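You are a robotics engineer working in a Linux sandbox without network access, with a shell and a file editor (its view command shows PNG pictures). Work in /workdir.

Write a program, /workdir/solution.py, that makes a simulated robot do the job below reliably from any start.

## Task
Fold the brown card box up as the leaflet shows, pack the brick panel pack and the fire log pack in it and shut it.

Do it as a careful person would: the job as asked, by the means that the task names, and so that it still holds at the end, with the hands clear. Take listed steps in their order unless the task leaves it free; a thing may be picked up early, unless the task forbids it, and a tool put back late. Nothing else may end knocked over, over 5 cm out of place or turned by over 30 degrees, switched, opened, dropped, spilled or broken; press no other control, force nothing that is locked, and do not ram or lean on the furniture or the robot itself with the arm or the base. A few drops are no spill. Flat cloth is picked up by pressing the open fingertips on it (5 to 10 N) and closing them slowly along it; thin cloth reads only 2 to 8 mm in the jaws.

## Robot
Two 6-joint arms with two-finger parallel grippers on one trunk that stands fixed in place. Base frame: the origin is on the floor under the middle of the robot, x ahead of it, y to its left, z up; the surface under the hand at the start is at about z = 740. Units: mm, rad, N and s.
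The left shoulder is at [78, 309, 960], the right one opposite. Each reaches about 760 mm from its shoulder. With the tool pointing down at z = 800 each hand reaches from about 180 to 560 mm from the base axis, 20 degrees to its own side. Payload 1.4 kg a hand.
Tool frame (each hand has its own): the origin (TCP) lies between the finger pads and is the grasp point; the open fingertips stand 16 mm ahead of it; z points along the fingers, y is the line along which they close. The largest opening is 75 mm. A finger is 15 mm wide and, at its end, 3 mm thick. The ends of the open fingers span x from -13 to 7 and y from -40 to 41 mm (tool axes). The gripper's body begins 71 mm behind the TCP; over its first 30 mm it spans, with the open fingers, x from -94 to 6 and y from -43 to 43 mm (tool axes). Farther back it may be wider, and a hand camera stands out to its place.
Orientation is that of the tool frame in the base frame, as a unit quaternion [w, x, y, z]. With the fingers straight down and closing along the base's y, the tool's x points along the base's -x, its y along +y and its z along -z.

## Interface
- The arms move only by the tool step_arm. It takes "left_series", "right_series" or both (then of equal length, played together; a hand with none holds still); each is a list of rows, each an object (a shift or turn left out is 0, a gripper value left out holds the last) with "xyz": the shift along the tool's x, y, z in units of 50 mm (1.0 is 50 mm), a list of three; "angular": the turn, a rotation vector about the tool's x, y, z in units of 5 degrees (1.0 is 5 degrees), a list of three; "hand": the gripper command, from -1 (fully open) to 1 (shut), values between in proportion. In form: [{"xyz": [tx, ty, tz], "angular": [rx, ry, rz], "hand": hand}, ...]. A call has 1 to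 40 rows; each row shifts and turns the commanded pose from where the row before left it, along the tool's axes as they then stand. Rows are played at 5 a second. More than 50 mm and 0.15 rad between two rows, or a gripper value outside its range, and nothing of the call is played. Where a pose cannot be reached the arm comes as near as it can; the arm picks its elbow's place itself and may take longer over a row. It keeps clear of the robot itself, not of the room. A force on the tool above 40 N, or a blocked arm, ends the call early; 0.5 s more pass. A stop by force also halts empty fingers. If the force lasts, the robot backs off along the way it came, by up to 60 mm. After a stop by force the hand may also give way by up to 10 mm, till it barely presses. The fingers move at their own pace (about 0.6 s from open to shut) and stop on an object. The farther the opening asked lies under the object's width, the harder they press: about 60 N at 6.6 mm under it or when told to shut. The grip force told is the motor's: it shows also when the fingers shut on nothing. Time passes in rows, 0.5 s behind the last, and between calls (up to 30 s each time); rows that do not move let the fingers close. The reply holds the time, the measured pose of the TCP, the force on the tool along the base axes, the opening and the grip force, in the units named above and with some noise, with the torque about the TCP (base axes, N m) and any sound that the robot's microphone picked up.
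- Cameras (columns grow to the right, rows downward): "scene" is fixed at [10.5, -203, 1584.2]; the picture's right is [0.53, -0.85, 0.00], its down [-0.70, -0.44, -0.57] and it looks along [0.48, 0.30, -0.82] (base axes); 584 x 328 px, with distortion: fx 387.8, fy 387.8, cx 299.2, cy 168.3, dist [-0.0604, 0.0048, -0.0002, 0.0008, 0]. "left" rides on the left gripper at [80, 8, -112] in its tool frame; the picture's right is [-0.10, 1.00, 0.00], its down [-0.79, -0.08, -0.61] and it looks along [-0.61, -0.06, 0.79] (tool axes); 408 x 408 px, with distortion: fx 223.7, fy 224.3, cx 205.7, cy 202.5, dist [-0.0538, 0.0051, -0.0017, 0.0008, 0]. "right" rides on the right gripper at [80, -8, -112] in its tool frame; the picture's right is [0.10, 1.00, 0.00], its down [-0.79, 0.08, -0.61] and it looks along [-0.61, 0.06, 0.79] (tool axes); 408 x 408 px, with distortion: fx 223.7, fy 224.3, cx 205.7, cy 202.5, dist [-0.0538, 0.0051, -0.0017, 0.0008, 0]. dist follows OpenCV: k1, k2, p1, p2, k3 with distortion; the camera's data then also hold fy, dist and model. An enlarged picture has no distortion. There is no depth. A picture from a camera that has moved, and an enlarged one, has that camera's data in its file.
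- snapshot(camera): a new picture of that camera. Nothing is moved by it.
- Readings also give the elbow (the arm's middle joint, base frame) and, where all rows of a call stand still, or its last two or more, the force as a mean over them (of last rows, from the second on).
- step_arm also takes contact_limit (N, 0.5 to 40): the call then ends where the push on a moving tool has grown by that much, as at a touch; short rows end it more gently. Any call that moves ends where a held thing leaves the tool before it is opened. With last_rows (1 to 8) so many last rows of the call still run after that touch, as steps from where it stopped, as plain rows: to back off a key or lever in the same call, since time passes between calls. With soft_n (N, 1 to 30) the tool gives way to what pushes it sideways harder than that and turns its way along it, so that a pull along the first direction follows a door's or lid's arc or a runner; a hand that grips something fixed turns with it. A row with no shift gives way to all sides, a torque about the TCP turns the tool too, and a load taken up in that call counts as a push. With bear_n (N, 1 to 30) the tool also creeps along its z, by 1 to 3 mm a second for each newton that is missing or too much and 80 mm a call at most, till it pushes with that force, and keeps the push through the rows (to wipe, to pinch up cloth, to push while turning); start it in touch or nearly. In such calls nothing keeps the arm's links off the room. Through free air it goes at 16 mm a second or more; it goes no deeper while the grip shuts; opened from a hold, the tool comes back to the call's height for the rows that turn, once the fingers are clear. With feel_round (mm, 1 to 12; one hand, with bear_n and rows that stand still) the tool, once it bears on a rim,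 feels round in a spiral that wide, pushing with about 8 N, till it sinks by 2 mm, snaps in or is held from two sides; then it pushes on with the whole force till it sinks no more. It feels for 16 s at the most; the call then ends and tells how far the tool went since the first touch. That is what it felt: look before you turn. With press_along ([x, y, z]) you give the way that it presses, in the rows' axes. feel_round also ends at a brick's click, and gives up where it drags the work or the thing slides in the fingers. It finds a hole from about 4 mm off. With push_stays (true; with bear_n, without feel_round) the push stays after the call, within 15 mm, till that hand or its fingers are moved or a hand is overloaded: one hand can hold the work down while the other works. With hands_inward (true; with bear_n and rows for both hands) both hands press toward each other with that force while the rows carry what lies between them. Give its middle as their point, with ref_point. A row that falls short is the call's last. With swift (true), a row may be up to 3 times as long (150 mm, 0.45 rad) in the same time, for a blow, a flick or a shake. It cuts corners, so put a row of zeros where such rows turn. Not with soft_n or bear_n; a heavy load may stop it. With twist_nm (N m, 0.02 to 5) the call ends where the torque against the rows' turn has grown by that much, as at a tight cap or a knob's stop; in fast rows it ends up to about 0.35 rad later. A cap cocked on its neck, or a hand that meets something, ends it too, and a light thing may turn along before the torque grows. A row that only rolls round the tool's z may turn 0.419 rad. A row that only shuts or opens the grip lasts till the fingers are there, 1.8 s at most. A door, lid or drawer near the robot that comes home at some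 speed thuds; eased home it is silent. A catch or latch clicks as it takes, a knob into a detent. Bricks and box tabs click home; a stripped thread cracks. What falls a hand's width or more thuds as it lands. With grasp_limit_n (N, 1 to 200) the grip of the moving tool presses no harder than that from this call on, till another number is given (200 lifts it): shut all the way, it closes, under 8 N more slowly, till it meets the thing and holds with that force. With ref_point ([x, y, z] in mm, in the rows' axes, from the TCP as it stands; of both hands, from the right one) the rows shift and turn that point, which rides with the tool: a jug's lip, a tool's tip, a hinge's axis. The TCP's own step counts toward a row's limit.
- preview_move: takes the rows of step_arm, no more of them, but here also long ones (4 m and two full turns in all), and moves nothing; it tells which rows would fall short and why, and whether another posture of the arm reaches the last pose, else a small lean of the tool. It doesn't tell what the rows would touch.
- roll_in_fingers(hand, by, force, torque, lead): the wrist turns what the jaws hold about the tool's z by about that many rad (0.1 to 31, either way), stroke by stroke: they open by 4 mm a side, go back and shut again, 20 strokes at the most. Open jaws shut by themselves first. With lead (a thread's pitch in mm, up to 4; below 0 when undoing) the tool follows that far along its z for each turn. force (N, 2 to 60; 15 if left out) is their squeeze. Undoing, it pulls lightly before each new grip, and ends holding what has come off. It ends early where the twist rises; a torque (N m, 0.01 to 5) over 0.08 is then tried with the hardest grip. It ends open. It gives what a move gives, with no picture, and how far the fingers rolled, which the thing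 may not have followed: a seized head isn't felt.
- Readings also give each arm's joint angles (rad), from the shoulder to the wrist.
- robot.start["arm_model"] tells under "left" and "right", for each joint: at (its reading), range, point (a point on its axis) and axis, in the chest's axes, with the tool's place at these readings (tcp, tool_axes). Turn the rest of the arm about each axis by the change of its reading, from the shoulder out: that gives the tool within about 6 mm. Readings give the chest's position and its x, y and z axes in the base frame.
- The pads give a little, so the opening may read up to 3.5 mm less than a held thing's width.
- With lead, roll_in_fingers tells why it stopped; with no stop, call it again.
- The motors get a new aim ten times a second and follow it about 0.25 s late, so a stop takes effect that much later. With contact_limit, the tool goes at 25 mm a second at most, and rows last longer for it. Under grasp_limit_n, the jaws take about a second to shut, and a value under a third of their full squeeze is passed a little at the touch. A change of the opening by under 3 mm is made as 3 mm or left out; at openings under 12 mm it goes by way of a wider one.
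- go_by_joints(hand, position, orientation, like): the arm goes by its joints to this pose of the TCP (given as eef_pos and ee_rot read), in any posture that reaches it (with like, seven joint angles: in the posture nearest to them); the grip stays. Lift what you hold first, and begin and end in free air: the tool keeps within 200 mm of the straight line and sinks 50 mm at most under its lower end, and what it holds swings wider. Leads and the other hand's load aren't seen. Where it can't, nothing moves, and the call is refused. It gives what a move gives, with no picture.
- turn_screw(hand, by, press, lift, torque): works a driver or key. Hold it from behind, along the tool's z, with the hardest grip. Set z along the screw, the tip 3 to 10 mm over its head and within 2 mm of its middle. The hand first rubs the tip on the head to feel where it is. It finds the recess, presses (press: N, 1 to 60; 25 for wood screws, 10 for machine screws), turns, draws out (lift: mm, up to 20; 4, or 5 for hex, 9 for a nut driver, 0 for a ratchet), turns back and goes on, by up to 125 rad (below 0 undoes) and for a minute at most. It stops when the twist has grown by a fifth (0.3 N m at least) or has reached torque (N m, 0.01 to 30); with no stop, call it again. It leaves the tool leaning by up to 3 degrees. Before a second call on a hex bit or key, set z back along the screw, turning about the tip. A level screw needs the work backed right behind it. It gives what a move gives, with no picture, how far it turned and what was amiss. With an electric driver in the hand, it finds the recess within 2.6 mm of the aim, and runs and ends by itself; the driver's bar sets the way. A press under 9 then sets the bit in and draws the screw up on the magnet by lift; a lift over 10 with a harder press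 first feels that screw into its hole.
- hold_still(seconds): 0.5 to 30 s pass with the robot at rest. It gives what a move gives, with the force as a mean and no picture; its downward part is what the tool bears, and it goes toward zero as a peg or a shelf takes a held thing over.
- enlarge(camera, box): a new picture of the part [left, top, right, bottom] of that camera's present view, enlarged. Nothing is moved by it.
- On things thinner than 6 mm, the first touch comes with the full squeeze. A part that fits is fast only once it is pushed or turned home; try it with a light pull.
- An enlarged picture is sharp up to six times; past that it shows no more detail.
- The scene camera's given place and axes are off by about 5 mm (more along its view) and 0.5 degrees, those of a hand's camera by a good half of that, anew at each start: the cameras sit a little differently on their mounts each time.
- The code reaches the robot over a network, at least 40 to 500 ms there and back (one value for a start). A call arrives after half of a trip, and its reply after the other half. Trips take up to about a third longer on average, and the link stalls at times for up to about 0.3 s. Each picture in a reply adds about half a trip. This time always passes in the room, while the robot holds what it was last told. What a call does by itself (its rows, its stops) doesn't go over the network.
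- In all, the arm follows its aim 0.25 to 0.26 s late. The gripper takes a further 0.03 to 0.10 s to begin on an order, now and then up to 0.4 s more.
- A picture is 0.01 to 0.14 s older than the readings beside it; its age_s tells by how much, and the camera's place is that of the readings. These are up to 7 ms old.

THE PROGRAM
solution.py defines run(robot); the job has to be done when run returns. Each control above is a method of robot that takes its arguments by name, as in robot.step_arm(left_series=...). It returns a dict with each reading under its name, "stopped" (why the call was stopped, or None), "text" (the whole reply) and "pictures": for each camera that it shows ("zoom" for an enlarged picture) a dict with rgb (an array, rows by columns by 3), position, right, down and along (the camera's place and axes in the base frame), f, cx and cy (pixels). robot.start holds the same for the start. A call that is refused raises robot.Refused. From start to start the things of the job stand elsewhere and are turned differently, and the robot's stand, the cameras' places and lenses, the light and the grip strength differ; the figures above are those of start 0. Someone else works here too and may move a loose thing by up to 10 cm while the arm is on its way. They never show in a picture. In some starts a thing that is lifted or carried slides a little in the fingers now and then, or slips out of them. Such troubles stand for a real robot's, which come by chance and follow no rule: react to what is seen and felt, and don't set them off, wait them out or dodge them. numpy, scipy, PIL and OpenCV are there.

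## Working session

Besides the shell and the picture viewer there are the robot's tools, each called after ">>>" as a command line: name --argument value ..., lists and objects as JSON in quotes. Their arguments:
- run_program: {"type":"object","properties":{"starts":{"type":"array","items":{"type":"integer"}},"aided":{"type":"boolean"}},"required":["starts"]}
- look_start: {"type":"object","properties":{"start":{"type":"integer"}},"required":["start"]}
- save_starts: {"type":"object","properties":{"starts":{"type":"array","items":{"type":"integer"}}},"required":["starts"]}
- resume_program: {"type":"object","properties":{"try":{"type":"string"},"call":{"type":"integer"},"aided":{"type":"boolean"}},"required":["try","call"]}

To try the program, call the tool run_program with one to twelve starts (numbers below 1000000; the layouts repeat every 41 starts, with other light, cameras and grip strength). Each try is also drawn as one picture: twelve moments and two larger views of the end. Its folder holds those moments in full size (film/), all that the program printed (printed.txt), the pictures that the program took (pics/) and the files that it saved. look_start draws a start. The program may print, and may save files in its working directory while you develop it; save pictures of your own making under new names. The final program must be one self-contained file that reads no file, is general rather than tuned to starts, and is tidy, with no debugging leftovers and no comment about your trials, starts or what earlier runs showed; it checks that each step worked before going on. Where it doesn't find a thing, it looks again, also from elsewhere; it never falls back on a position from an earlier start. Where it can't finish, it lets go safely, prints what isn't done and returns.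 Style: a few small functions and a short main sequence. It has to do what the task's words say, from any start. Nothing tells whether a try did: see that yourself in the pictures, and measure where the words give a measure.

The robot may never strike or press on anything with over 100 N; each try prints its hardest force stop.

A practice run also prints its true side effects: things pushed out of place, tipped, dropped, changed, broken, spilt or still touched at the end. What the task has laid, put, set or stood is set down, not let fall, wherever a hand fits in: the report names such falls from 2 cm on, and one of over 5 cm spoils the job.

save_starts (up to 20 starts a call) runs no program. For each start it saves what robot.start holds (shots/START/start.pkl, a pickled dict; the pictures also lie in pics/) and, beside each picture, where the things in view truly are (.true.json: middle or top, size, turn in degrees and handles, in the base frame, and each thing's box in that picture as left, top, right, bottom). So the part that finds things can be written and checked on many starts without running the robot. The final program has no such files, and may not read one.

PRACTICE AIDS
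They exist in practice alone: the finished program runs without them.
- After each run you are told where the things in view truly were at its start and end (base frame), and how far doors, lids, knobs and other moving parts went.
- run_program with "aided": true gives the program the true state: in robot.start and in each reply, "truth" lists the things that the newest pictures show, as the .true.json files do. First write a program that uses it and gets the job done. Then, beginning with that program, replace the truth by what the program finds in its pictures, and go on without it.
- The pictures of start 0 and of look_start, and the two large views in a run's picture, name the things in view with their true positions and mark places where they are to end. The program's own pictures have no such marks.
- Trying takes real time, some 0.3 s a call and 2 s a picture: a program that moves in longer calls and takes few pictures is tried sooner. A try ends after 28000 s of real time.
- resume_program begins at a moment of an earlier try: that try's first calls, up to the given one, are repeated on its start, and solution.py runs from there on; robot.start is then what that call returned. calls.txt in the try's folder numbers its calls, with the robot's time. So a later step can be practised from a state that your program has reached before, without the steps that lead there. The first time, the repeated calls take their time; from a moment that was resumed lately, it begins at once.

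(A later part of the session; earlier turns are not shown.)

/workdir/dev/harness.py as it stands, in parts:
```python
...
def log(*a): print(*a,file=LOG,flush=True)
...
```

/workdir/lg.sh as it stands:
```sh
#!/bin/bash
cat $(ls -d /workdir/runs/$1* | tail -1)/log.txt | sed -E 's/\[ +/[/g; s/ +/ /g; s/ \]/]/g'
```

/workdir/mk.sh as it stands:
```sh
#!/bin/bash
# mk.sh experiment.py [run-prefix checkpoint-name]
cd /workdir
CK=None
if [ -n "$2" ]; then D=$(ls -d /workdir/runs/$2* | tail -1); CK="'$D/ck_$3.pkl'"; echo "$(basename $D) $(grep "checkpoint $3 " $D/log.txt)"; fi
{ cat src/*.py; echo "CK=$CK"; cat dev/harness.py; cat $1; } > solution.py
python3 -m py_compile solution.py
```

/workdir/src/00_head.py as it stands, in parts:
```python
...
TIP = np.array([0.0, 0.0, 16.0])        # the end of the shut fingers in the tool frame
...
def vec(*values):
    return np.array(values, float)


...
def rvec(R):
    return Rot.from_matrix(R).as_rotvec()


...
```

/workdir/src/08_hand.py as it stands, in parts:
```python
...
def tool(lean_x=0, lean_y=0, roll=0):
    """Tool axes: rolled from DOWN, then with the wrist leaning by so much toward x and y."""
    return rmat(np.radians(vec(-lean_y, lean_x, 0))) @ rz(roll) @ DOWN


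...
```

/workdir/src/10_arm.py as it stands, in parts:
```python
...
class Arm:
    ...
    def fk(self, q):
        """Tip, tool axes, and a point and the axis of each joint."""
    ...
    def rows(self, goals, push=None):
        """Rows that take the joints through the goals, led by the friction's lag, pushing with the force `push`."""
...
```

View /workdir/start0/pics/000_scene.png

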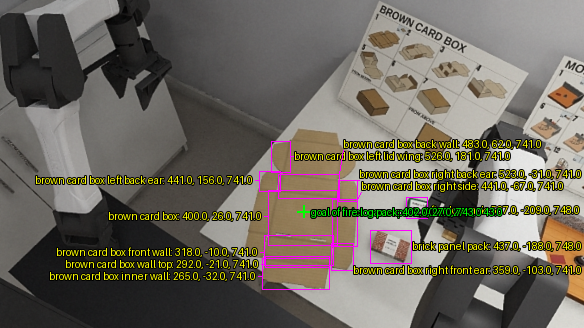

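```bash
cd /workdir && ls pics runs/018_start0 runs/017_start0 runs/017_start0/film && ./lg.sh 017 | head -50 && cat shots/0/pics/*scene*.true.json | head -c 5000
```

```text
pics:
a.png
b.png

runs/017_start0:
calls.txt
ck_ears.pkl
ck_sides.pkl
film
film.png
log.txt
out.pkl
pics
printed.txt
solution.py

runs/017_start0/film:
00_93s.png
01_105s.png
02_118s.png
03_132s.png
04_150s.png
05_168s.png
06_178s.png
07_204s.png
08_228s.png
09_257s.png
10_287s.png
11_292s.png

runs/018_start0:
calls.txt
ck_ears.pkl
ck_front.pkl
ck_holdF.pkl
ck_over.pkl
ck_under.pkl
film
film.png
log.txt
out.pkl
pics
printed.txt
solution.py
 > hold #63 box(400,26,741;24) 
 table -0.8234341079383967 [-7.4 -112.7 -0.8]
 seat [-1.2 2. 1.]
 seat [-2.1 0.2 -0.3]
 seat [-0.6 2.8 2.1]
 end r 48.1 a 48
 > lift True #73 box(400,27,741;24) RS=44
 > over -0.4 #82 box(400,27,741;24) RS=134
 > rest #83 box(400,27,741;24) RS=71
 > hold #90 box(400,27,741;24) RS=71
 table 1.500377806309416 [-4.3 112.7 1.5]
 seat [1.1 -0.9 1.2]
 seat [0.7 -0.2 0.]
 seat [1.2 -3. 2.4]
 end r 50.2 a 55
 > lift True #100 box(400,27,741;24) LS=52 RS=71
 > over 0.5 #106 box(400,27,741;24) LB=-1 LF=-1 LS=135 RS=71
 > rest #107 box(400,27,741;24) LB=-1 LF=-1 LS=70 RS=71
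== checkpoint sides call 108
 > left front ear over -10.1 #114 box(403,27,741;22) LB=-1 LF=10 LS=93 RS=71
 > rest #116 box(403,26,741;22) LB=-1 LF=10 LS=70 RS=71
 > left back ear over -8.4 #123 box(403,27,741;22) LB=-2 LF=10 LS=65 RS=71
 > rest #125 box(403,27,741;22) LB=-2 LF=10 LS=65 RS=71
 > right front ear over -12.6 #139 box(403,27,741;22) LB=-2 LF=10 LS=65 RF=170 RS=64
 > rest #141 box(403,27,741;22) LB=-2 LF=10 LS=65 RF=86 RS=56
 > right back ear over -3.9 #148 box(403,27,741;23) LB=-2 LF=10 LS=65 RB=-1 RF=86 RS=48
 > rest #150 box(403,27,741;23) LB=-2 LF=10 LS=65 RB=-1 RF=86 RS=48
== checkpoint ears call 154
{"time_s": 0.0, "things": [{"name": "brown card box", "centre": [400.0, 26.0, 741.0], "size": [153.0, 128.0, 3.0], "yaw": -66.0, "tilt": 0, "foot_top_z": [740.0, 743.0], "box": [268, 190, 337, 245]}, {"name": "brick panel pack", "centre": [437.0, -188.0, 748.0], "size": [81.0, 48.0, 16.0], "yaw": -82.0, "tilt": 0, "foot_top_z": [740.0, 756.0], "box": [370, 230, 411, 263]}, {"name": "brown card box inside", "top": [402.0, 27.0, 743.0], "size": [126.0, 91.0], "yaw": -66.0}, {"name": "fire log pack", "centre": [567.0, -209.0, 748.0], "size": [62.0, 42.0, 17.0], "yaw": -74.0, "tilt": 0, "foot_top_z": [740.0, 757.0], "box": [406, 197, 427, 218]}, {"name": "brass tie rod", "centre": [555.0, -309.0, 836.0], "size": [16.0, 16.0, 180.0], "yaw": 90.0, "tilt": 1, "foot_top_z": [746.0, 926.0]}, {"name": "brown card box right front ear", "centre": [359.0, -103.0, 741.0], "handles": [[336.0, -108.0, 741.0]], "moves": "turns", "axis": [-0.4, 0.92, 0.0], "pivot": [386.0, -92.0, 741.0], "now": -0.0, "shut_open": [90.0, 0.0], "box": [331, 243, 353, 270]}, {"name": "brown card box right side", "centre": [441.0, -67.0, 741.0], "moves": "turns", "axis": [-0.92, -0.4, 0.0], "pivot":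 [431.0, -44.0, 741.0], "now": -0.0, "shut_open": [90.0, 0.0], "box": [332, 199, 357, 246]}, {"name": "stair tread", "centre": [532.0, -420.0, 773.0], "size": [72.0, 32.0, 67.0], "yaw": 96.0, "tilt": 0, "foot_top_z": [740.0, 807.0]}, {"name": "brown card box inner wall", "centre": [265.0, -32.0, 741.0], "handles": [[250.0, -39.0, 741.0]], "moves": "turns", "axis": [-0.4, 0.92, 0.0], "pivot": [289.0, -22.0, 741.0], "now": -0.0, "shut_open": [90.0, 0.0], "box": [262, 258, 329, 289]}, {"name": "brown card box wall top", "centre": [292.0, -21.0, 741.0], "moves": "turns", "axis": [-0.4, 0.92, 0.0], "pivot": [295.0, -20.0, 741.0], "now": -0.0, "shut_open": [90.0, 0.0], "box": [265, 256, 329, 267]}, {"name": "stair tread", "centre": [653.0, -307.0, 773.0], "size": [72.0, 32.0, 67.0], "yaw": 84.0, "tilt": 0, "foot_top_z": [740.0, 807.0]}, {"name": "brown card box front wall", "centre": [318.0, -10.0, 741.0], "moves": "turns", "axis": [-0.4, 0.92, 0.0], "pivot": [342.0, 1.0, 741.0], "now": -0.0, "shut_open": [90.0, 0.0], "box": [264, 235, 333, 265]}, {"name": "brown card box right back ear", "centre": [523.0, -31.0, 741.0], "handles": [[541.0, -19.0, 741.0]], "moves": "turns", "axis": [0.4, -0.92, 0.0], "pivot": [497.0, -43.0, 741.0], "now": 0.0, "shut_open": [90.0, 0.0], "box": [338, 180, 357, 201]}, {"name": "brown card box left back ear", "centre": [441.0, 156.0, 741.0], "handles": [[465.0, 155.0, 741.0]], "moves": "turns", "axis": [0.4, -0.92, 0.0], "pivot": [415.0, 145.0, 741.0], "now": 0.0, "shut_open": [90.0, 0.0], "box": [259, 171, 280, 191]}, {"name": "brown card box left lid wing", "centre": [526.0, 181.0, 741.0], "handles": [[531.0, 200.0, 741.0]], "moves": "turns", "axis": [0.92, 0.4, 0.0], "pivot": [531.0, 162.0, 741.0], "now": 0.0, "shut_open": [90.0, 0.0], "box": [271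, 141, 290, 172]}, {"name": "brown card box back wall", "centre": [483.0, 62.0, 741.0], "moves": "turns", "axis": [0.4, -0.92, 0.0], "pivot": [459.0, 52.0, 741.0], "now": -0.0, "shut_open": [90.0, 0.0], "box": [278, 174, 339, 198]}]}
```

```bash
cd /workdir && ls runs/002_start0/pics runs/003_start0/pics | head -40; cat dev/sheet.py dev/plot.py dev/model.py
```

```text
runs/002_start0/pics:
000_left.json
000_left.png
000_right.json
000_right.png
000_scene.json
000_scene.png
001_zoom.json
001_zoom.png
002_zoom.json
002_zoom.png
003_zoom.json
003_zoom.png
004_zoom.json
004_zoom.png
005_zoom.json
005_zoom.png
006_zoom.json
006_zoom.png
007_zoom.json
007_zoom.png

runs/003_start0/pics:
000_left.json
000_left.png
000_right.json
000_right.png
000_scene.json
000_scene.png
001_zoom.json
001_zoom.png
002_zoom.json
002_zoom.png
003_zoom.json
003_zoom.png
004_zoom.json
004_zoom.png
005_zoom.json
005_zoom.png
006_zoom.json
import sys,pickle,cv2,numpy as np,glob
run=sorted(glob.glob('/workdir/runs/%s*'%(sys.argv[1] if sys.argv[1]!='-' else '')))[-1]
out=pickle.load(open(run+'/out.pkl','rb')); idx=[int(i) for i in sys.argv[2].split(',')] if len(sys.argv)>2 and sys.argv[2]!='all' else range(1,len(out)+1)
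cols=int(sys.argv[3]) if len(sys.argv)>3 else 4; H=int(sys.argv[4]) if len(sys.argv)>4 else 340
ims=[]
for i in idx:
    im=out[i-1][1]['rgb'][:,:,::-1]; im=cv2.resize(im,(im.shape[1]*H//im.shape[0],H),interpolation=cv2.INTER_AREA); im=(255*(im/255.)**0.8).astype(np.uint8)
    cv2.putText(im,str(i),(5,20),0,0.7,(0,0,255),2); ims.append(im)
rows=[np.hstack(ims[i:i+cols]) for i in range(0,len(ims),cols)]; w=max(r.shape[1] for r in rows)
cv2.imwrite('/workdir/pics/a.png',np.vstack([np.pad(r,((0,0),(0,w-r.shape[1]),(0,0))) for r in rows]))
def scatter(sets,cols=6,w=280,h=200):
    ims=[]
    for name,x,y in sets:
        im=np.full((h,w,3),255,np.uint8); x=np.array(x);y=np.array(y)
        x0,x1,y0,y1=x.min(),x.max()+1e-9,y.min(),y.max()+1e-9
        X=lambda v:int(8+(v-x0)/(x1-x0)*(w-16)); Y=lambda v:int(h-8-(v-y0)/(y1-y0)*(h-40))
        cv2.line(im,(0,Y(0)),(w,Y(0)),(200,200,200)); cv2.line(im,(X(0),0),(X(0),h),(200,200,200))
        for a,c in zip(x,y): cv2.circle(im,(X(a),Y(c)),1,(200,0,0),-1)
        cv2.putText(im,f'{name} x[{x0:.2g},{x1:.2g}] y[{y0:.2g},{y1:.2g}]',(2,14),0,0.4,(0,0,0)); cv2.rectangle(im,(0,0),(w,h),(0,0,0)); ims.append(im)
    while len(ims)%cols: ims.append(ims[0]*0)
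    cv2.imwrite('/workdir/pics/a.png',np.vstack([np.hstack(ims[i:i+cols]) for i in range(0,len(ims),cols)]))
TABLE = 740.0
THICK = 2.7


def mirrored(half):
    return half + [(u, -v) for u, v in half[::-1]]


def box_panels():
    """name: (parent, a point of the crease, its axis, outline); u runs from the front wall to the lid, v to the left."""
    panels = {
        'floor': (None, (0, 0), (0, 0), mirrored([(-64, 76.5), (64, 76.5)])),
        'front': ('floor', (-64, 0), (0, 1), mirrored([(-115, 77), (-64, 77)])),
        'top': ('front', (-115, 0), (0, 1), mirrored([(-122, 73.5), (-115, 73.5)])),
        'inner': ('top', (-122, 0), (0, 1), mirrored([(-170.3, 24), (-173, 26.5), (-173, 57.5), (-170.3, 60),
                                                       (-170.3, 70.5), (-122, 73.5)])),
        'back': ('floor', (64, 0), (0, -1), mirrored([(64, 76.3), (115, 76.3)])),
        'lid': ('back', (115, 0), (0, -1), mirrored([(115, 72), (233, 72)])),
        'tuck': ('lid', (233, 0), (0, -1), mirrored([(233, 66.5), (275.5, 55)]))}
    ear = [(61, 79.2), (119, 79.2), (119, 115), (100, 125.3), (61, 125.3)]
    wing = [(122, 72), (226, 72), (210, 114.3), (168, 114.3), (153, 106), (140, 97.5), (131, 89.5), (125, 81)]
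    for s, name in ((1, 'left'), (-1, 'right')):
        panels[name + ' side'] = ('floor', (0, 76.5 * s), (s, 0), [(u, v * s) for u, v in
                                                                    [(-61, 76.5), (61, 76.5), (61, 127.3), (-61, 127.3)]])
        panels[name + ' front ear'] = (name + ' side', (-61, 0), (0, 1), [(-u, v * s) for u, v in ear])
        panels[name + ' back ear'] = (name + ' side', (61, 0), (0, -1), [(u, v * s) for u, v in ear])
        panels[name + ' wing'] = ('lid', (0, 72 * s), (s, 0), [(u, v * s) for u, v in wing])
    return panels


PANELS = box_panels()
SLOTS = [[(-59, 23.5 * s), (-54.5, 23.5 * s), (-54.5, 60 * s), (-59, 60 * s)] for s in (1, -1)]


def project(pic, P, pose=None):
    pos, R = pose if pose is not None else cam_pose(pic)
    d = (P - pos) @ R
    z = np.maximum(d[..., 2], 1e-3)
    x, y = d[..., 0] / z, d[..., 1] / z
    if 'dist' in pic:
        k1, k2, p1, p2 = pic['dist'][:4]
        r2 = np.minimum(x * x + y * y, 4.0)
        g = 1 + k1 * r2 + k2 * r2 * r2
        x, y = x * g + 2 * p1 * x * y + p2 * (r2 + 2 * x * x), y * g + p1 * (r2 + 2 * y * y) + 2 * p2 * x * y
    return np.stack([pic['f'] * x + pic['cx'], pic.get('fy', pic['f']) * y + pic['cy']], -1)


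def cam_pose(pic):
    return np.array(pic['position']), Rot.from_matrix(np.array([pic['right'], pic['down'], pic['along']]).T).as_matrix()
```

View /workdir/runs/017_start0/film/11_292s.png

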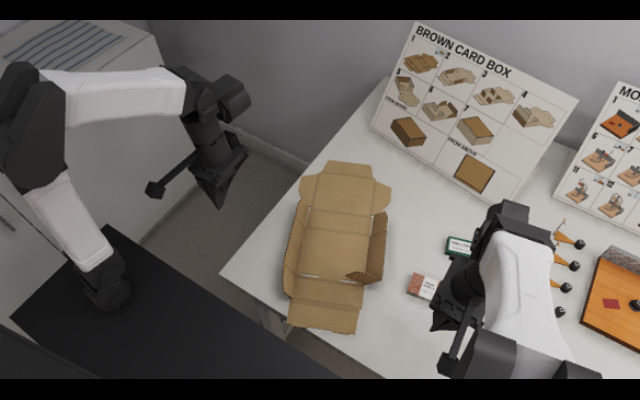

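View /workdir/runs/002_start0/pics/001_zoom.png

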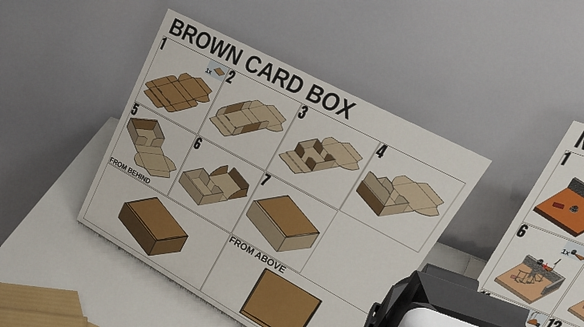

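```bash
cd /workdir && cat > /tmp/st.py <<'E'
import json,glob,numpy as np
for n in range(20):
    T={}
    for f in glob.glob(f'shots/{n}/pics/*.true.json'):
        for t in json.load(open(f))['things']: T.setdefault(t['name'],[]).append(t)
    b=T['brown card box'][0]; c=np.array(b['centre'][:2])
    o=f"{n:2d} box {c} h{b['yaw']+90:4.0f}"
    for k in('brass tie rod','brick panel pack','fire log pack'):
        o+=f" {k[:5]} {np.array(T[k][0]['centre'][:2])} d{np.array(T[k][0]['centre'][:2])-c}" if k in T else ' -'
    print(o, set(k for k in T if not k.startswith(('brown','brass','brick','fire','stair'))))
E
python3 /tmp/st.py; python3 - <<'E'
import cv2,glob,numpy as np
ims=[cv2.imread(glob.glob(f'/workdir/shots/{n}/pics/*scene.png')[0]) for n in range(12)]
cv2.imwrite('/workdir/pics/a.png',np.vstack([np.hstack(ims[i:i+3]) for i in range(0,12,3)]))
E
```

```text
 0 box [400.  26.] h  24 brass [ 555. -309.] d[ 155. -335.] brick [ 437. -188.] d[  37. -214.] fire  [ 567. -209.] d[ 167. -235.] set()
 1 box [319.  97.] h  14 - brick [478. -90.] d[ 159. -187.] fire  [566. -95.] d[ 247. -192.] set()
 2 box [410.  29.] h  33 - brick [ 583. -103.] d[ 173. -132.] fire  [ 537. -213.] d[ 127. -242.] set()
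 3 box [403.  33.] h  35 brass [ 505. -309.] d[ 102. -342.] brick [ 519. -160.] d[ 116. -193.] fire  [631. -52.] d[228. -85.] set()
 4 box [333.  20.] h -15 brass [ 505. -259.] d[ 172. -279.] brick [ 416. -205.] d[  83. -225.] fire  [ 683. -135.] d[ 350. -155.] set()
 5 box [456.  98.] h -10 brass [ 555. -309.] d[  99. -407.] brick [ 545. -227.] d[  89. -325.] fire  [ 644. -159.] d[ 188. -257.] set()
 6 box [344. -49.] h  35 brass [ 505. -309.] d[ 161. -260.] brick [658. -84.] d[314. -35.] fire  [ 428. -237.] d[  84. -188.] set()
 7 box [485. 147.] h  16 brass [ 505. -259.] d[  20. -406.] brick [ 544. -110.] d[  59. -257.] fire  [366. -96.] d[-119. -243.] set()
 8 box [393.  23.] h  24 - brick [ 552. -165.] d[ 159. -188.] fire  [591. -49.] d[198. -72.] set()
 9 box [381.  49.] h  40 - brick [590. -63.] d[ 209. -112.] fire  [ 463. -139.] d[  82. -188.] set()
10 box [478. 138.] h  -9 brass [ 555. -208.] d[  77. -346.] brick [414. -50.] d[ -64. -188.] fire  [710. -89.] d[ 232. -227.] set()
11 box [421.  23.] h -20 brass [ 555. -359.] d[ 134. -382.] brick [ 457. -202.] d[  36. -225.] fire  [ 694. -187.] d[ 273. -210.] set()
12 box [431. 138.] h  -2 - brick [534. -63.] d[ 103. -201.] fire  [677. -37.] d[ 246. -175.] set()
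13 box [416. 214.] h -22 - brick [484. -58.] d[  68. -272.] fire  [728.  72.] d[ 312. -142.] set()
14 box [404.  96.] h -11 brass [ 555. -258.] d[ 151. -354.] brick [ 444. -140.] d[  40. -236.] fire  [ 669. -101.] d[ 265. -197.] set()
15 box [445.  90.] h  -6 brass [ 505. -308.] d[  60. -398.] brick [ 510. -155.] d[  65. -245.] fire  [ 645. -121.] d[ 200. -211.] set()
16 box [451. 217.] h   4 - brick [535. -29.] d[  84. -246.] fire  [683.  38.] d[ 232. -179.] set()
17 box [424. -33.] h -10 brass [ 605. -359.] d[ 181. -326.] brick [ 516. -281.] d[  92. -248.] fire  [ 617. -241.] d[ 193. -208.] set()
18 box [427. 148.] h  33 brass [ 505. -259.] d[  78. -407.] brick [ 635. -135.] d[ 208. -283.] fire  [ 495. -157.] d[  68. -305.] set()
19 box [335. 110.] h  10 - brick [530. -39.] d[ 195. -149.] fire  [ 410. -112.] d[  75. -222.] set()
```

View /workdir/pics/a.png

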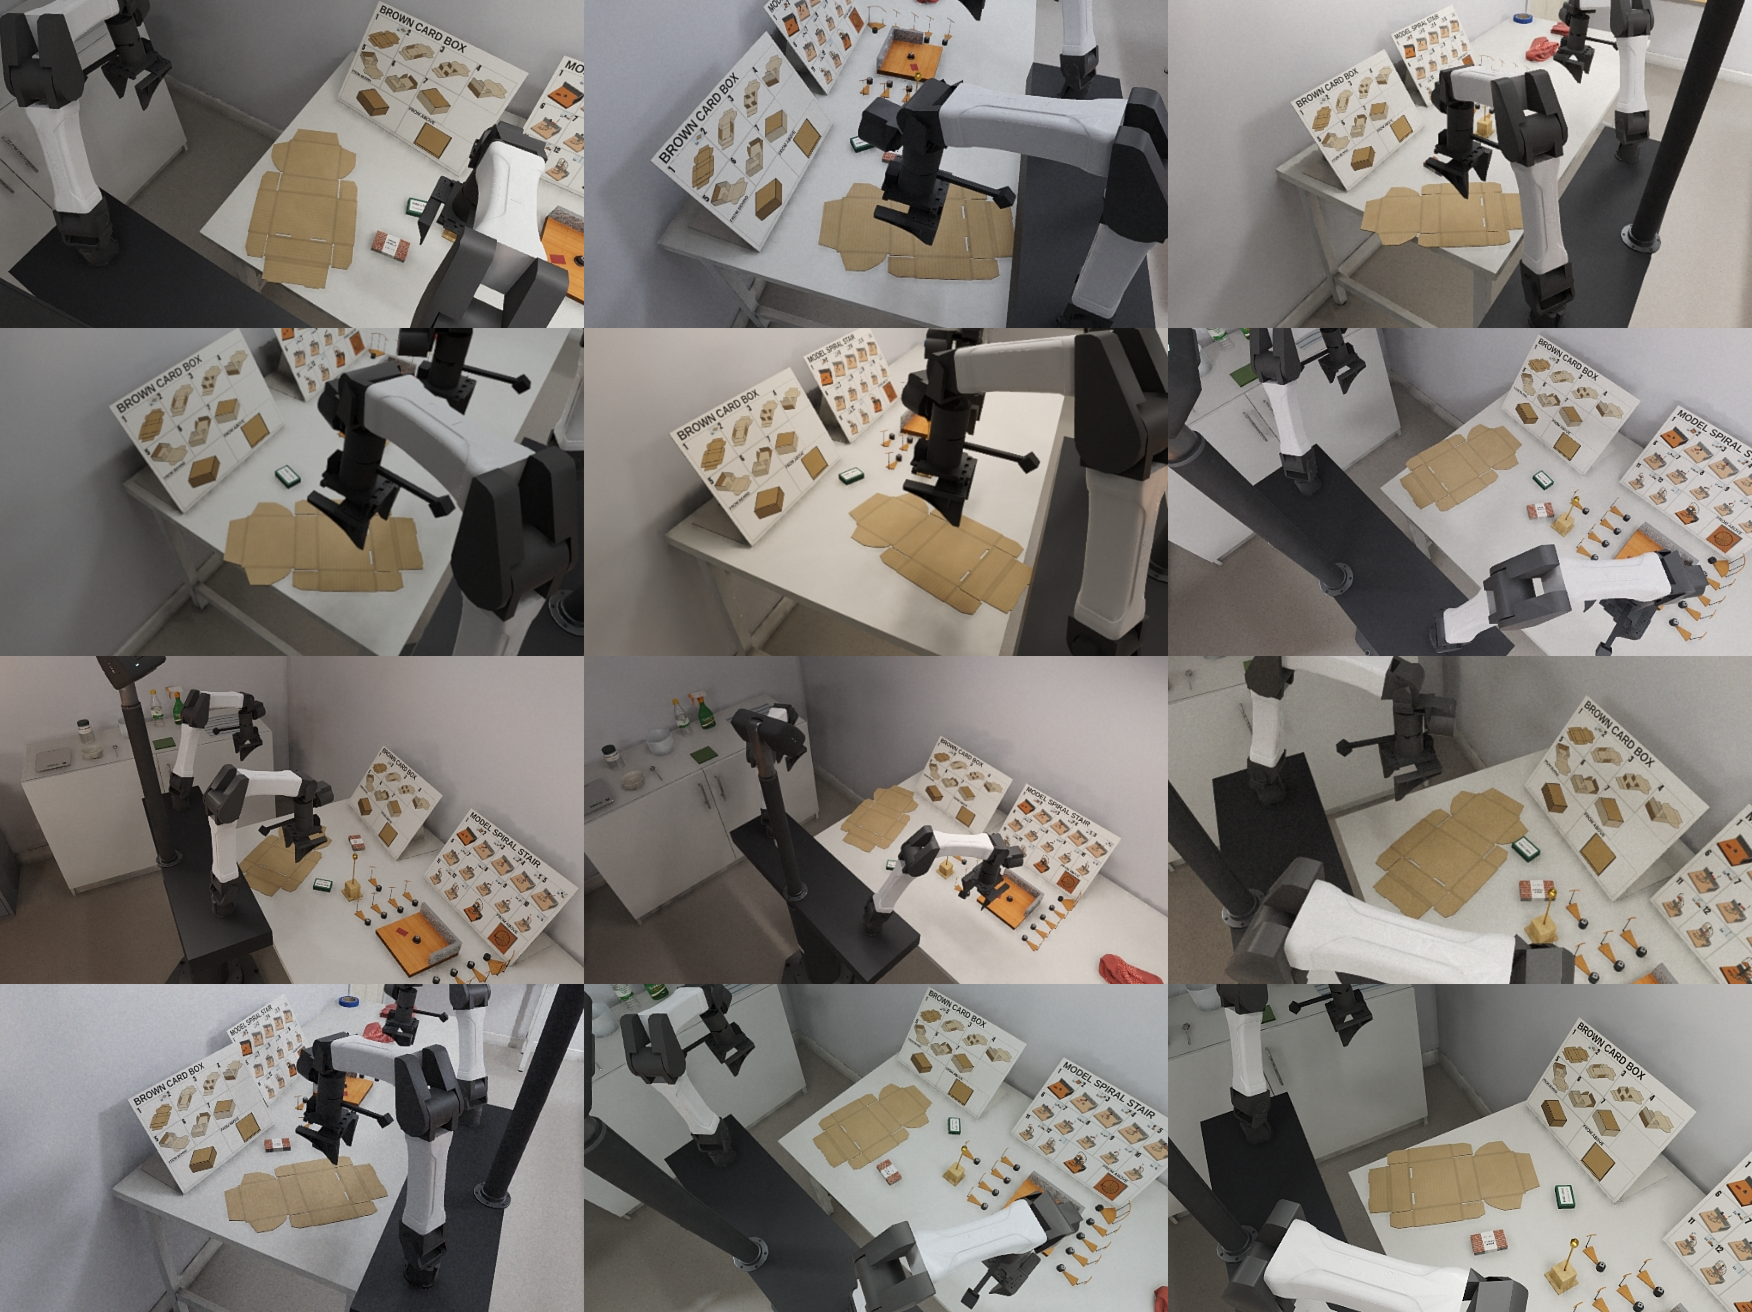

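```bash
cd /workdir && cat > dev/g1.py <<'E'
def rel(p0,R0,p1,R1):
    return {'xyz':list(R0.T@(p1-R1@TIP-p0+R0@TIP)/50),'angular':list(np.degrees(rvec(R0.T@R1))/5)}
def experiment(c):
    r=c.robot._r; A=c.left
    for att,y,z in (((0,0,0),100,745),((0,0,0),0,745),((0,0,0),100,800),((-20,0,0),100,800),((-6,0,90),100,745),((-6,0,-90),100,745),((0,30,0),100,760)):
        p0,R0=A.fk(A.rest)[:2]; rows=[]; xs=list(range(400,150,-10))
        for x in xs:
            p,R=vec(x,y,z),tool(*att); rows.append(rel(p0,R0,p,R)); p0,R0=p,R
        t=r.preview_move(left_series=rows)
        log(att,y,z,{k:v for k,v in t.items() if k not in('pictures','text')},t['text'][:700])
E
./mk.sh dev/g1.py
```

```text
(no output)
```

>>> run_program --starts '[0]'

```text
start 0: the program ran to its end; ended at 1 s after 7 calls; force stops 0; side effects: none; picture: runs/019_start0/film.png
truly, at the start (base frame, mm): brown card box middle [400.0, 26.0, 741.0], turned -66.0 degrees; brick panel pack middle [437.0, -188.0, 748.0], turned -82.0 degrees; brown card box inside top [402.0, 27.0, 743.0], turned -66.0 degrees; fire log pack middle [567.0, -209.0, 748.0], turned -74.0 degrees; brass tie rod middle [555.0, -309.0, 836.0], turned 90.0 degrees; brown card box right front ear middle [359.0, -103.0, 741.0], turned to -0.0 degrees (shut 90.0, open 0.0); brown card box right side middle [441.0, -67.0, 741.0], turned to -0.0 degrees (shut 90.0, open 0.0); stair tread middle [532.0, -420.0, 773.0], turned 96.0 degrees; brown card box inner wall middle [265.0, -32.0, 741.0], turned to -0.0 degrees (shut 90.0, open 0.0); brown card box wall top middle [292.0, -21.0, 741.0], turned to -0.0 degrees (shut 90.0, open 0.0); stair tread middle [653.0, -307.0, 773.0], turned 84.0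 degrees; brown card box front wall middle [318.0, -10.0, 741.0], turned to -0.0 degrees (shut 90.0, open 0.0); brown card box right back ear middle [523.0, -31.0, 741.0], turned to 0.0 degrees (shut 90.0, open 0.0); brown card box left back ear middle [441.0, 156.0, 741.0], turned to 0.0 degrees (shut 90.0, open 0.0); brown card box left lid wing middle [526.0, 181.0, 741.0], turned to 0.0 degrees (shut 90.0, open 0.0); brown card box back wall middle [483.0, 62.0, 741.0], turned to -0.0 degrees (shut 90.0, open 0.0)
truly, at the end (base frame, mm): brown card box middle [400.0, 26.0, 741.0], turned -66.0 degrees; brick panel pack middle [437.0, -188.0, 748.0], turned -82.0 degrees; brown card box inside top [402.0, 27.0, 743.0], turned -66.0 degrees; fire log pack middle [567.0, -209.0, 748.0], turned -74.0 degrees; brass tie rod middle [555.0, -309.0, 836.0], turned 90.0 degrees; brown card box right front ear middle [359.0, -103.0, 741.0], turned to -0.0 degrees (shut 90.0, open 0.0); brown card box right side middle [441.0, -67.0, 741.0], turned to -0.0 degrees (shut 90.0, open 0.0); stair tread middle [532.0, -420.0, 773.0], turned 96.0 degrees; brown card box inner wall middle [265.0, -32.0, 741.0], turned to -0.0 degrees (shut 90.0, open 0.0); brown card box wall top middle [292.0, -21.0, 741.0], turned to -0.0 degrees (shut 90.0, open 0.0); stair tread middle [653.0, -307.0, 773.0], turned 84.0 degrees; brown card box front wall middle [318.0, -10.0, 741.0], turned to -0.0 degrees (shut 90.0, open 0.0); brown card box right back ear middle [523.0, -31.0, 741.0], turned to 0.0 degrees (shut 90.0, open 0.0); brown card box left back ear middle [441.0, 156.0, 741.0], turned to 0.0 degrees (shut 90.0, open 0.0); brown card box left lid wing middle [526.0, 181.0,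 741.0], turned to 0.0 degrees (shut 90.0, open 0.0); brown card box back wall middle [483.0, 62.0, 741.0], turned to -0.0 degrees (shut 90.0, open 0.0)
truly, parts that move: brown card box right front ear turns from 90 (shut) to 0 (open) degrees: -0 at the start, -0 to -0 on the way, -0 at the end; brown card box right side turns from 90 (shut) to 0 (open) degrees: -0 at the start, -0 to -0 on the way, -0 at the end; brown card box inner wall turns from 90 (shut) to 0 (open) degrees: -0 at the start, -0 to -0 on the way, -0 at the end; brown card box wall top turns from 90 (shut) to 0 (open) degrees: -0 at the start, -0 to -0 on the way, -0 at the end; brown card box front wall turns from 90 (shut) to 0 (open) degrees: -0 at the start, -0 to -0 on the way, -0 at the end; brown card box right back ear turns from 90 (shut) to 0 (open) degrees: 0 at the start, 0 to 0 on the way, 0 at the end; brown card box left back ear turns from 90 (shut) to 0 (open) degrees: 0 at the start, 0 to 0 on the way, 0 at the end; brown card box left lid wing turns from 90 (shut) to 0 (open) degrees: 0 at the start, 0 to 0 on the way, 0 at the end
```

```bash
cd /workdir && ./lg.sh | cut -c1-900
```

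```text
(0, 0, 0) 100 745 {'stopped': None, 'left hand would fall short': "row 25 (row 25: the arm would meet the robot's body; short by 11.0 mm and 0.0 rad; no clear posture reaches the last pose from here; it does with the tool turned by [0.0, 0.524, 0.0] rad about the base axes)"} left hand would fall short: row 25 (row 25: the arm would meet the robot's body; short by 11.0 mm and 0.0 rad; no clear posture reaches the last pose from here; it does with the tool turned by [0.0, 0.524, 0.0] rad about the base axes)
(0, 0, 0) 0 745 {'stopped': None, 'left hand would fall short': "row 25 (row 25: the arm would meet the robot's body; short by 11.0 mm and 0.0 rad; no clear posture reaches the last pose from here; it does with the tool turned by [0.0, 0.524, 0.0] rad about the base axes)"} left hand would fall short: row 25 (row 25: the arm would meet the robot's body; short by 11.0 mm and 0.0 rad; no clear posture reaches the last pose from here; it does with the tool turned by [0.0, 0.524, 0.0] rad about the base axes)
(0, 0, 0) 100 800 {'stopped': None, 'left hand would fall short': "row 25 (row 25: the arm would meet the robot's body; short by 11.0 mm and 0.0 rad; no clear posture reaches the last pose from here)"} left hand would fall short: row 25 (row 25: the arm would meet the robot's body; short by 11.0 mm and 0.0 rad; no clear posture reaches the last pose from here)
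(-20, 0, 0) 100 800 {'stopped': None, 'left hand would fall short': "row 23, 24, 25 (row 23: the arm would meet the robot's body; short by 13.0 mm and 0.0 rad; no clear posture reaches the last pose from here)"} left hand would fall short: row 23, 24, 25 (row 23: the arm would meet the robot's body; short by 13.0 mm and 0.0 rad; no clear posture reaches the last pose from here)
(-6, 0, 90) 100 745 {'stopped': None, 'left hand would fall short': 'row 6, 7, 8, 9, 10, 11, 12, 13, 14, 15, 16, 17, 18, 19, 20, 21, 22, 23, 24, 25 (row 6: joint 6 at its end (1 is at the shoulder); short by 12.0 mm and 0.017 rad; no clear posture reaches the last pose from here)'} left hand would fall short: row 6, 7, 8, 9, 10, 11, 12, 13, 14, 15, 16, 17, 18, 19, 20, 21, 22, 23, 24, 25 (row 6: joint 6 at its end (1 is at the shoulder); short by 12.0 mm and 0.017 rad; no clear posture reaches the last pose from here)
(-6, 0, -90) 100 745 {'stopped': None, 'left hand would fall short': "row 18, 19, 20, 21, 22, 23, 24, 25 (row 18: the arm would meet the robot's body; short by 5.0 mm and 0.0 rad; no clear posture reaches the last pose from here)"} left hand would fall short: row 18, 19, 20, 21, 22, 23, 24, 25 (row 18: the arm would meet the robot's body; short by 5.0 mm and 0.0 rad; no clear posture reaches the last pose from here)
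(0, 30, 0) 100 760 {'stopped': None, 'left hand would fall short': "row 17, 18, 19, 20, 21, 22, 23, 24, 25 (row 17: the arm would meet the robot's body; short by 10.0 mm and 0.0 rad; no clear posture reaches the last pose from here)"} left hand would fall short: row 17, 18, 19, 20, 21, 22, 23, 24, 25 (row 17: the arm would meet the robot's body; short by 10.0 mm and 0.0 rad; no clear posture reaches the last pose from here)
```

```bash
cd /workdir && cat runs/0*/log.txt | grep -E "reach|stopp|block|sound|short" | sed -E 's/.*\) [A-Z=0-9 -]*//' | sed -E 's/[0-9.]+/N/g' | sort | uniq -c | sort -rn | head -20 | cut -c1-420; grep -c . runs/018_start0/log.txt; head -5 runs/018_start0/log.txt | cut -c1-700
```

```text
      6 left hand out of reach, approached as far as the arm can: row N (row N: the arm would meet the robot's body; short by N mm and N rad)
      3 | stops so far: N
      2 {'stopped': None, 'left hand would fall short': "row N (row N: the arm would meet the robot's body; short by N mm and N rad; no clear posture reaches the last pose from here; it does with the tool turned by [N, N, N] rad about the base axes)"} left hand would fall short: row N (row N: the arm would meet the robot's body; short by N mm and N rad; no clear posture reaches the last pose from here; it does with t
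      1 {'stopped': None, 'left hand would fall short': 'row N, N, N, N, N, N, N, N, N, N, N, N, N, N, N, N, N, N, N, N (row N: joint N at its end (N is at the shoulder); short by N mm and N rad; no clear posture reaches the last pose from here)'} left hand would fall short: row N, N, N, N, N, N, N, N, N, N, N, N, N, N, N, N, N, N, N, N (row N: joint N at its end (N is at the shoulder); short by N mm and N rad; no cl
      1 {'stopped': None, 'left hand would fall short': "row N, N, N, N, N, N, N, N, N (row N: the arm would meet the robot's body; short by N mm and N rad; no clear posture reaches the last pose from here)"} left hand would fall short: row N, N, N, N, N, N, N, N, N (row N: the arm would meet the robot's body; short by N mm and N rad; no clear posture reaches the last pose from here)
      1 {'stopped': None, 'left hand would fall short': "row N, N, N, N, N, N, N, N (row N: the arm would meet the robot's body; short by N mm and N rad; no clear posture reaches the last pose from here)"} left hand would fall short: row N, N, N, N, N, N, N, N (row N: the arm would meet the robot's body; short by N mm and N rad; no clear posture reaches the last pose from here)
      1 {'stopped': None, 'left hand would fall short': "row N, N, N (row N: the arm would meet the robot's body; short by N mm and N rad; no clear posture reaches the last pose from here)"} left hand would fall short: row N, N, N (row N: the arm would meet the robot's body; short by N mm and N rad; no clear posture reaches the last pose from here)
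      1 {'stopped': None, 'left hand would fall short': "row N (row N: the arm would meet the robot's body; short by N mm and N rad; no clear posture reaches the last pose from here)"} left hand would fall short: row N (row N: the arm would meet the robot's body; short by N mm and N rad; no clear posture reaches the last pose from here)
      1 the right arm cannot reach [N -N N]
      1 stops so far: N | stopped in row N (right hand): the arm was blocked (arm near the robot's body); the commanded pose is now the measured one
      1 r Ns at [   N -N    N] err [ N -N N] [-N -N -N] F [ N -N   N] stopped in row N (right hand): the force on the tool changed by as much as was asked; the commanded pose now lies on the row's line, as far along as the tool got stopped in row N (right hand): the force on the tool changed by as much as was asked; the commanded pose now lies on the row's line, as far along as the tool got box[N, N, N] N tN BW=N FW=
      1 l Ns at [ N N N] err [ N -N N] [ N  -N  N] F [N  N N] stopped in row N (left hand): the force on the tool changed by as much as was asked; the commanded pose now lies on the row's line, as far along as the tool got stopped in row N (left hand): the force on the tool changed by as much as was asked; the commanded pose now lies on the row's line, as far along as the tool got box[N, N, N] N tN BW=N FW=N IW=-N LB
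110
#110 195s L[-86.6 106.4  76.4] e[ 0.6  0.2 64.4] box(400,27,741;24) LB=-1 LF=-1 LS=70 RS=71 left hand out of reach, approached as far as the arm can: row 1 (row 1: the arm would meet the robot's body; short by 15.0 mm and 0.017 rad)
#111 196s L[-86.3 106.   75.9] e[ 0.9 -0.3 63.9] box(400,27,741;24) LB=-1 LF=-1 LS=70 RS=71 left hand out of reach, approached as far as the arm can: row 1 (row 1: the arm would meet the robot's body; short by 10.0 mm and 0.017 rad)
#112 197s L[-86.3 106.   75.9] e[ 0.9 -0.3 63.9] box(400,27,741;24) LB=-1 LF=-1 LS=70 RS=71 left hand out of reach, approached as far as the arm can: row 1 (row 1: the arm would meet the robot's body; short by 3.0 mm and 0.0 rad)
  > left front ear 0 e[ 1.2 -7.6 65. ] #115 box(400,27,741;24) LB=-1 LF=-1 LS=70 RS=71
  > left front ear 50 e[  9.7 -16.5  72.9] #116 box(400,27,741;24) LB=-1 LF=-1 LS=70 RS=71
```

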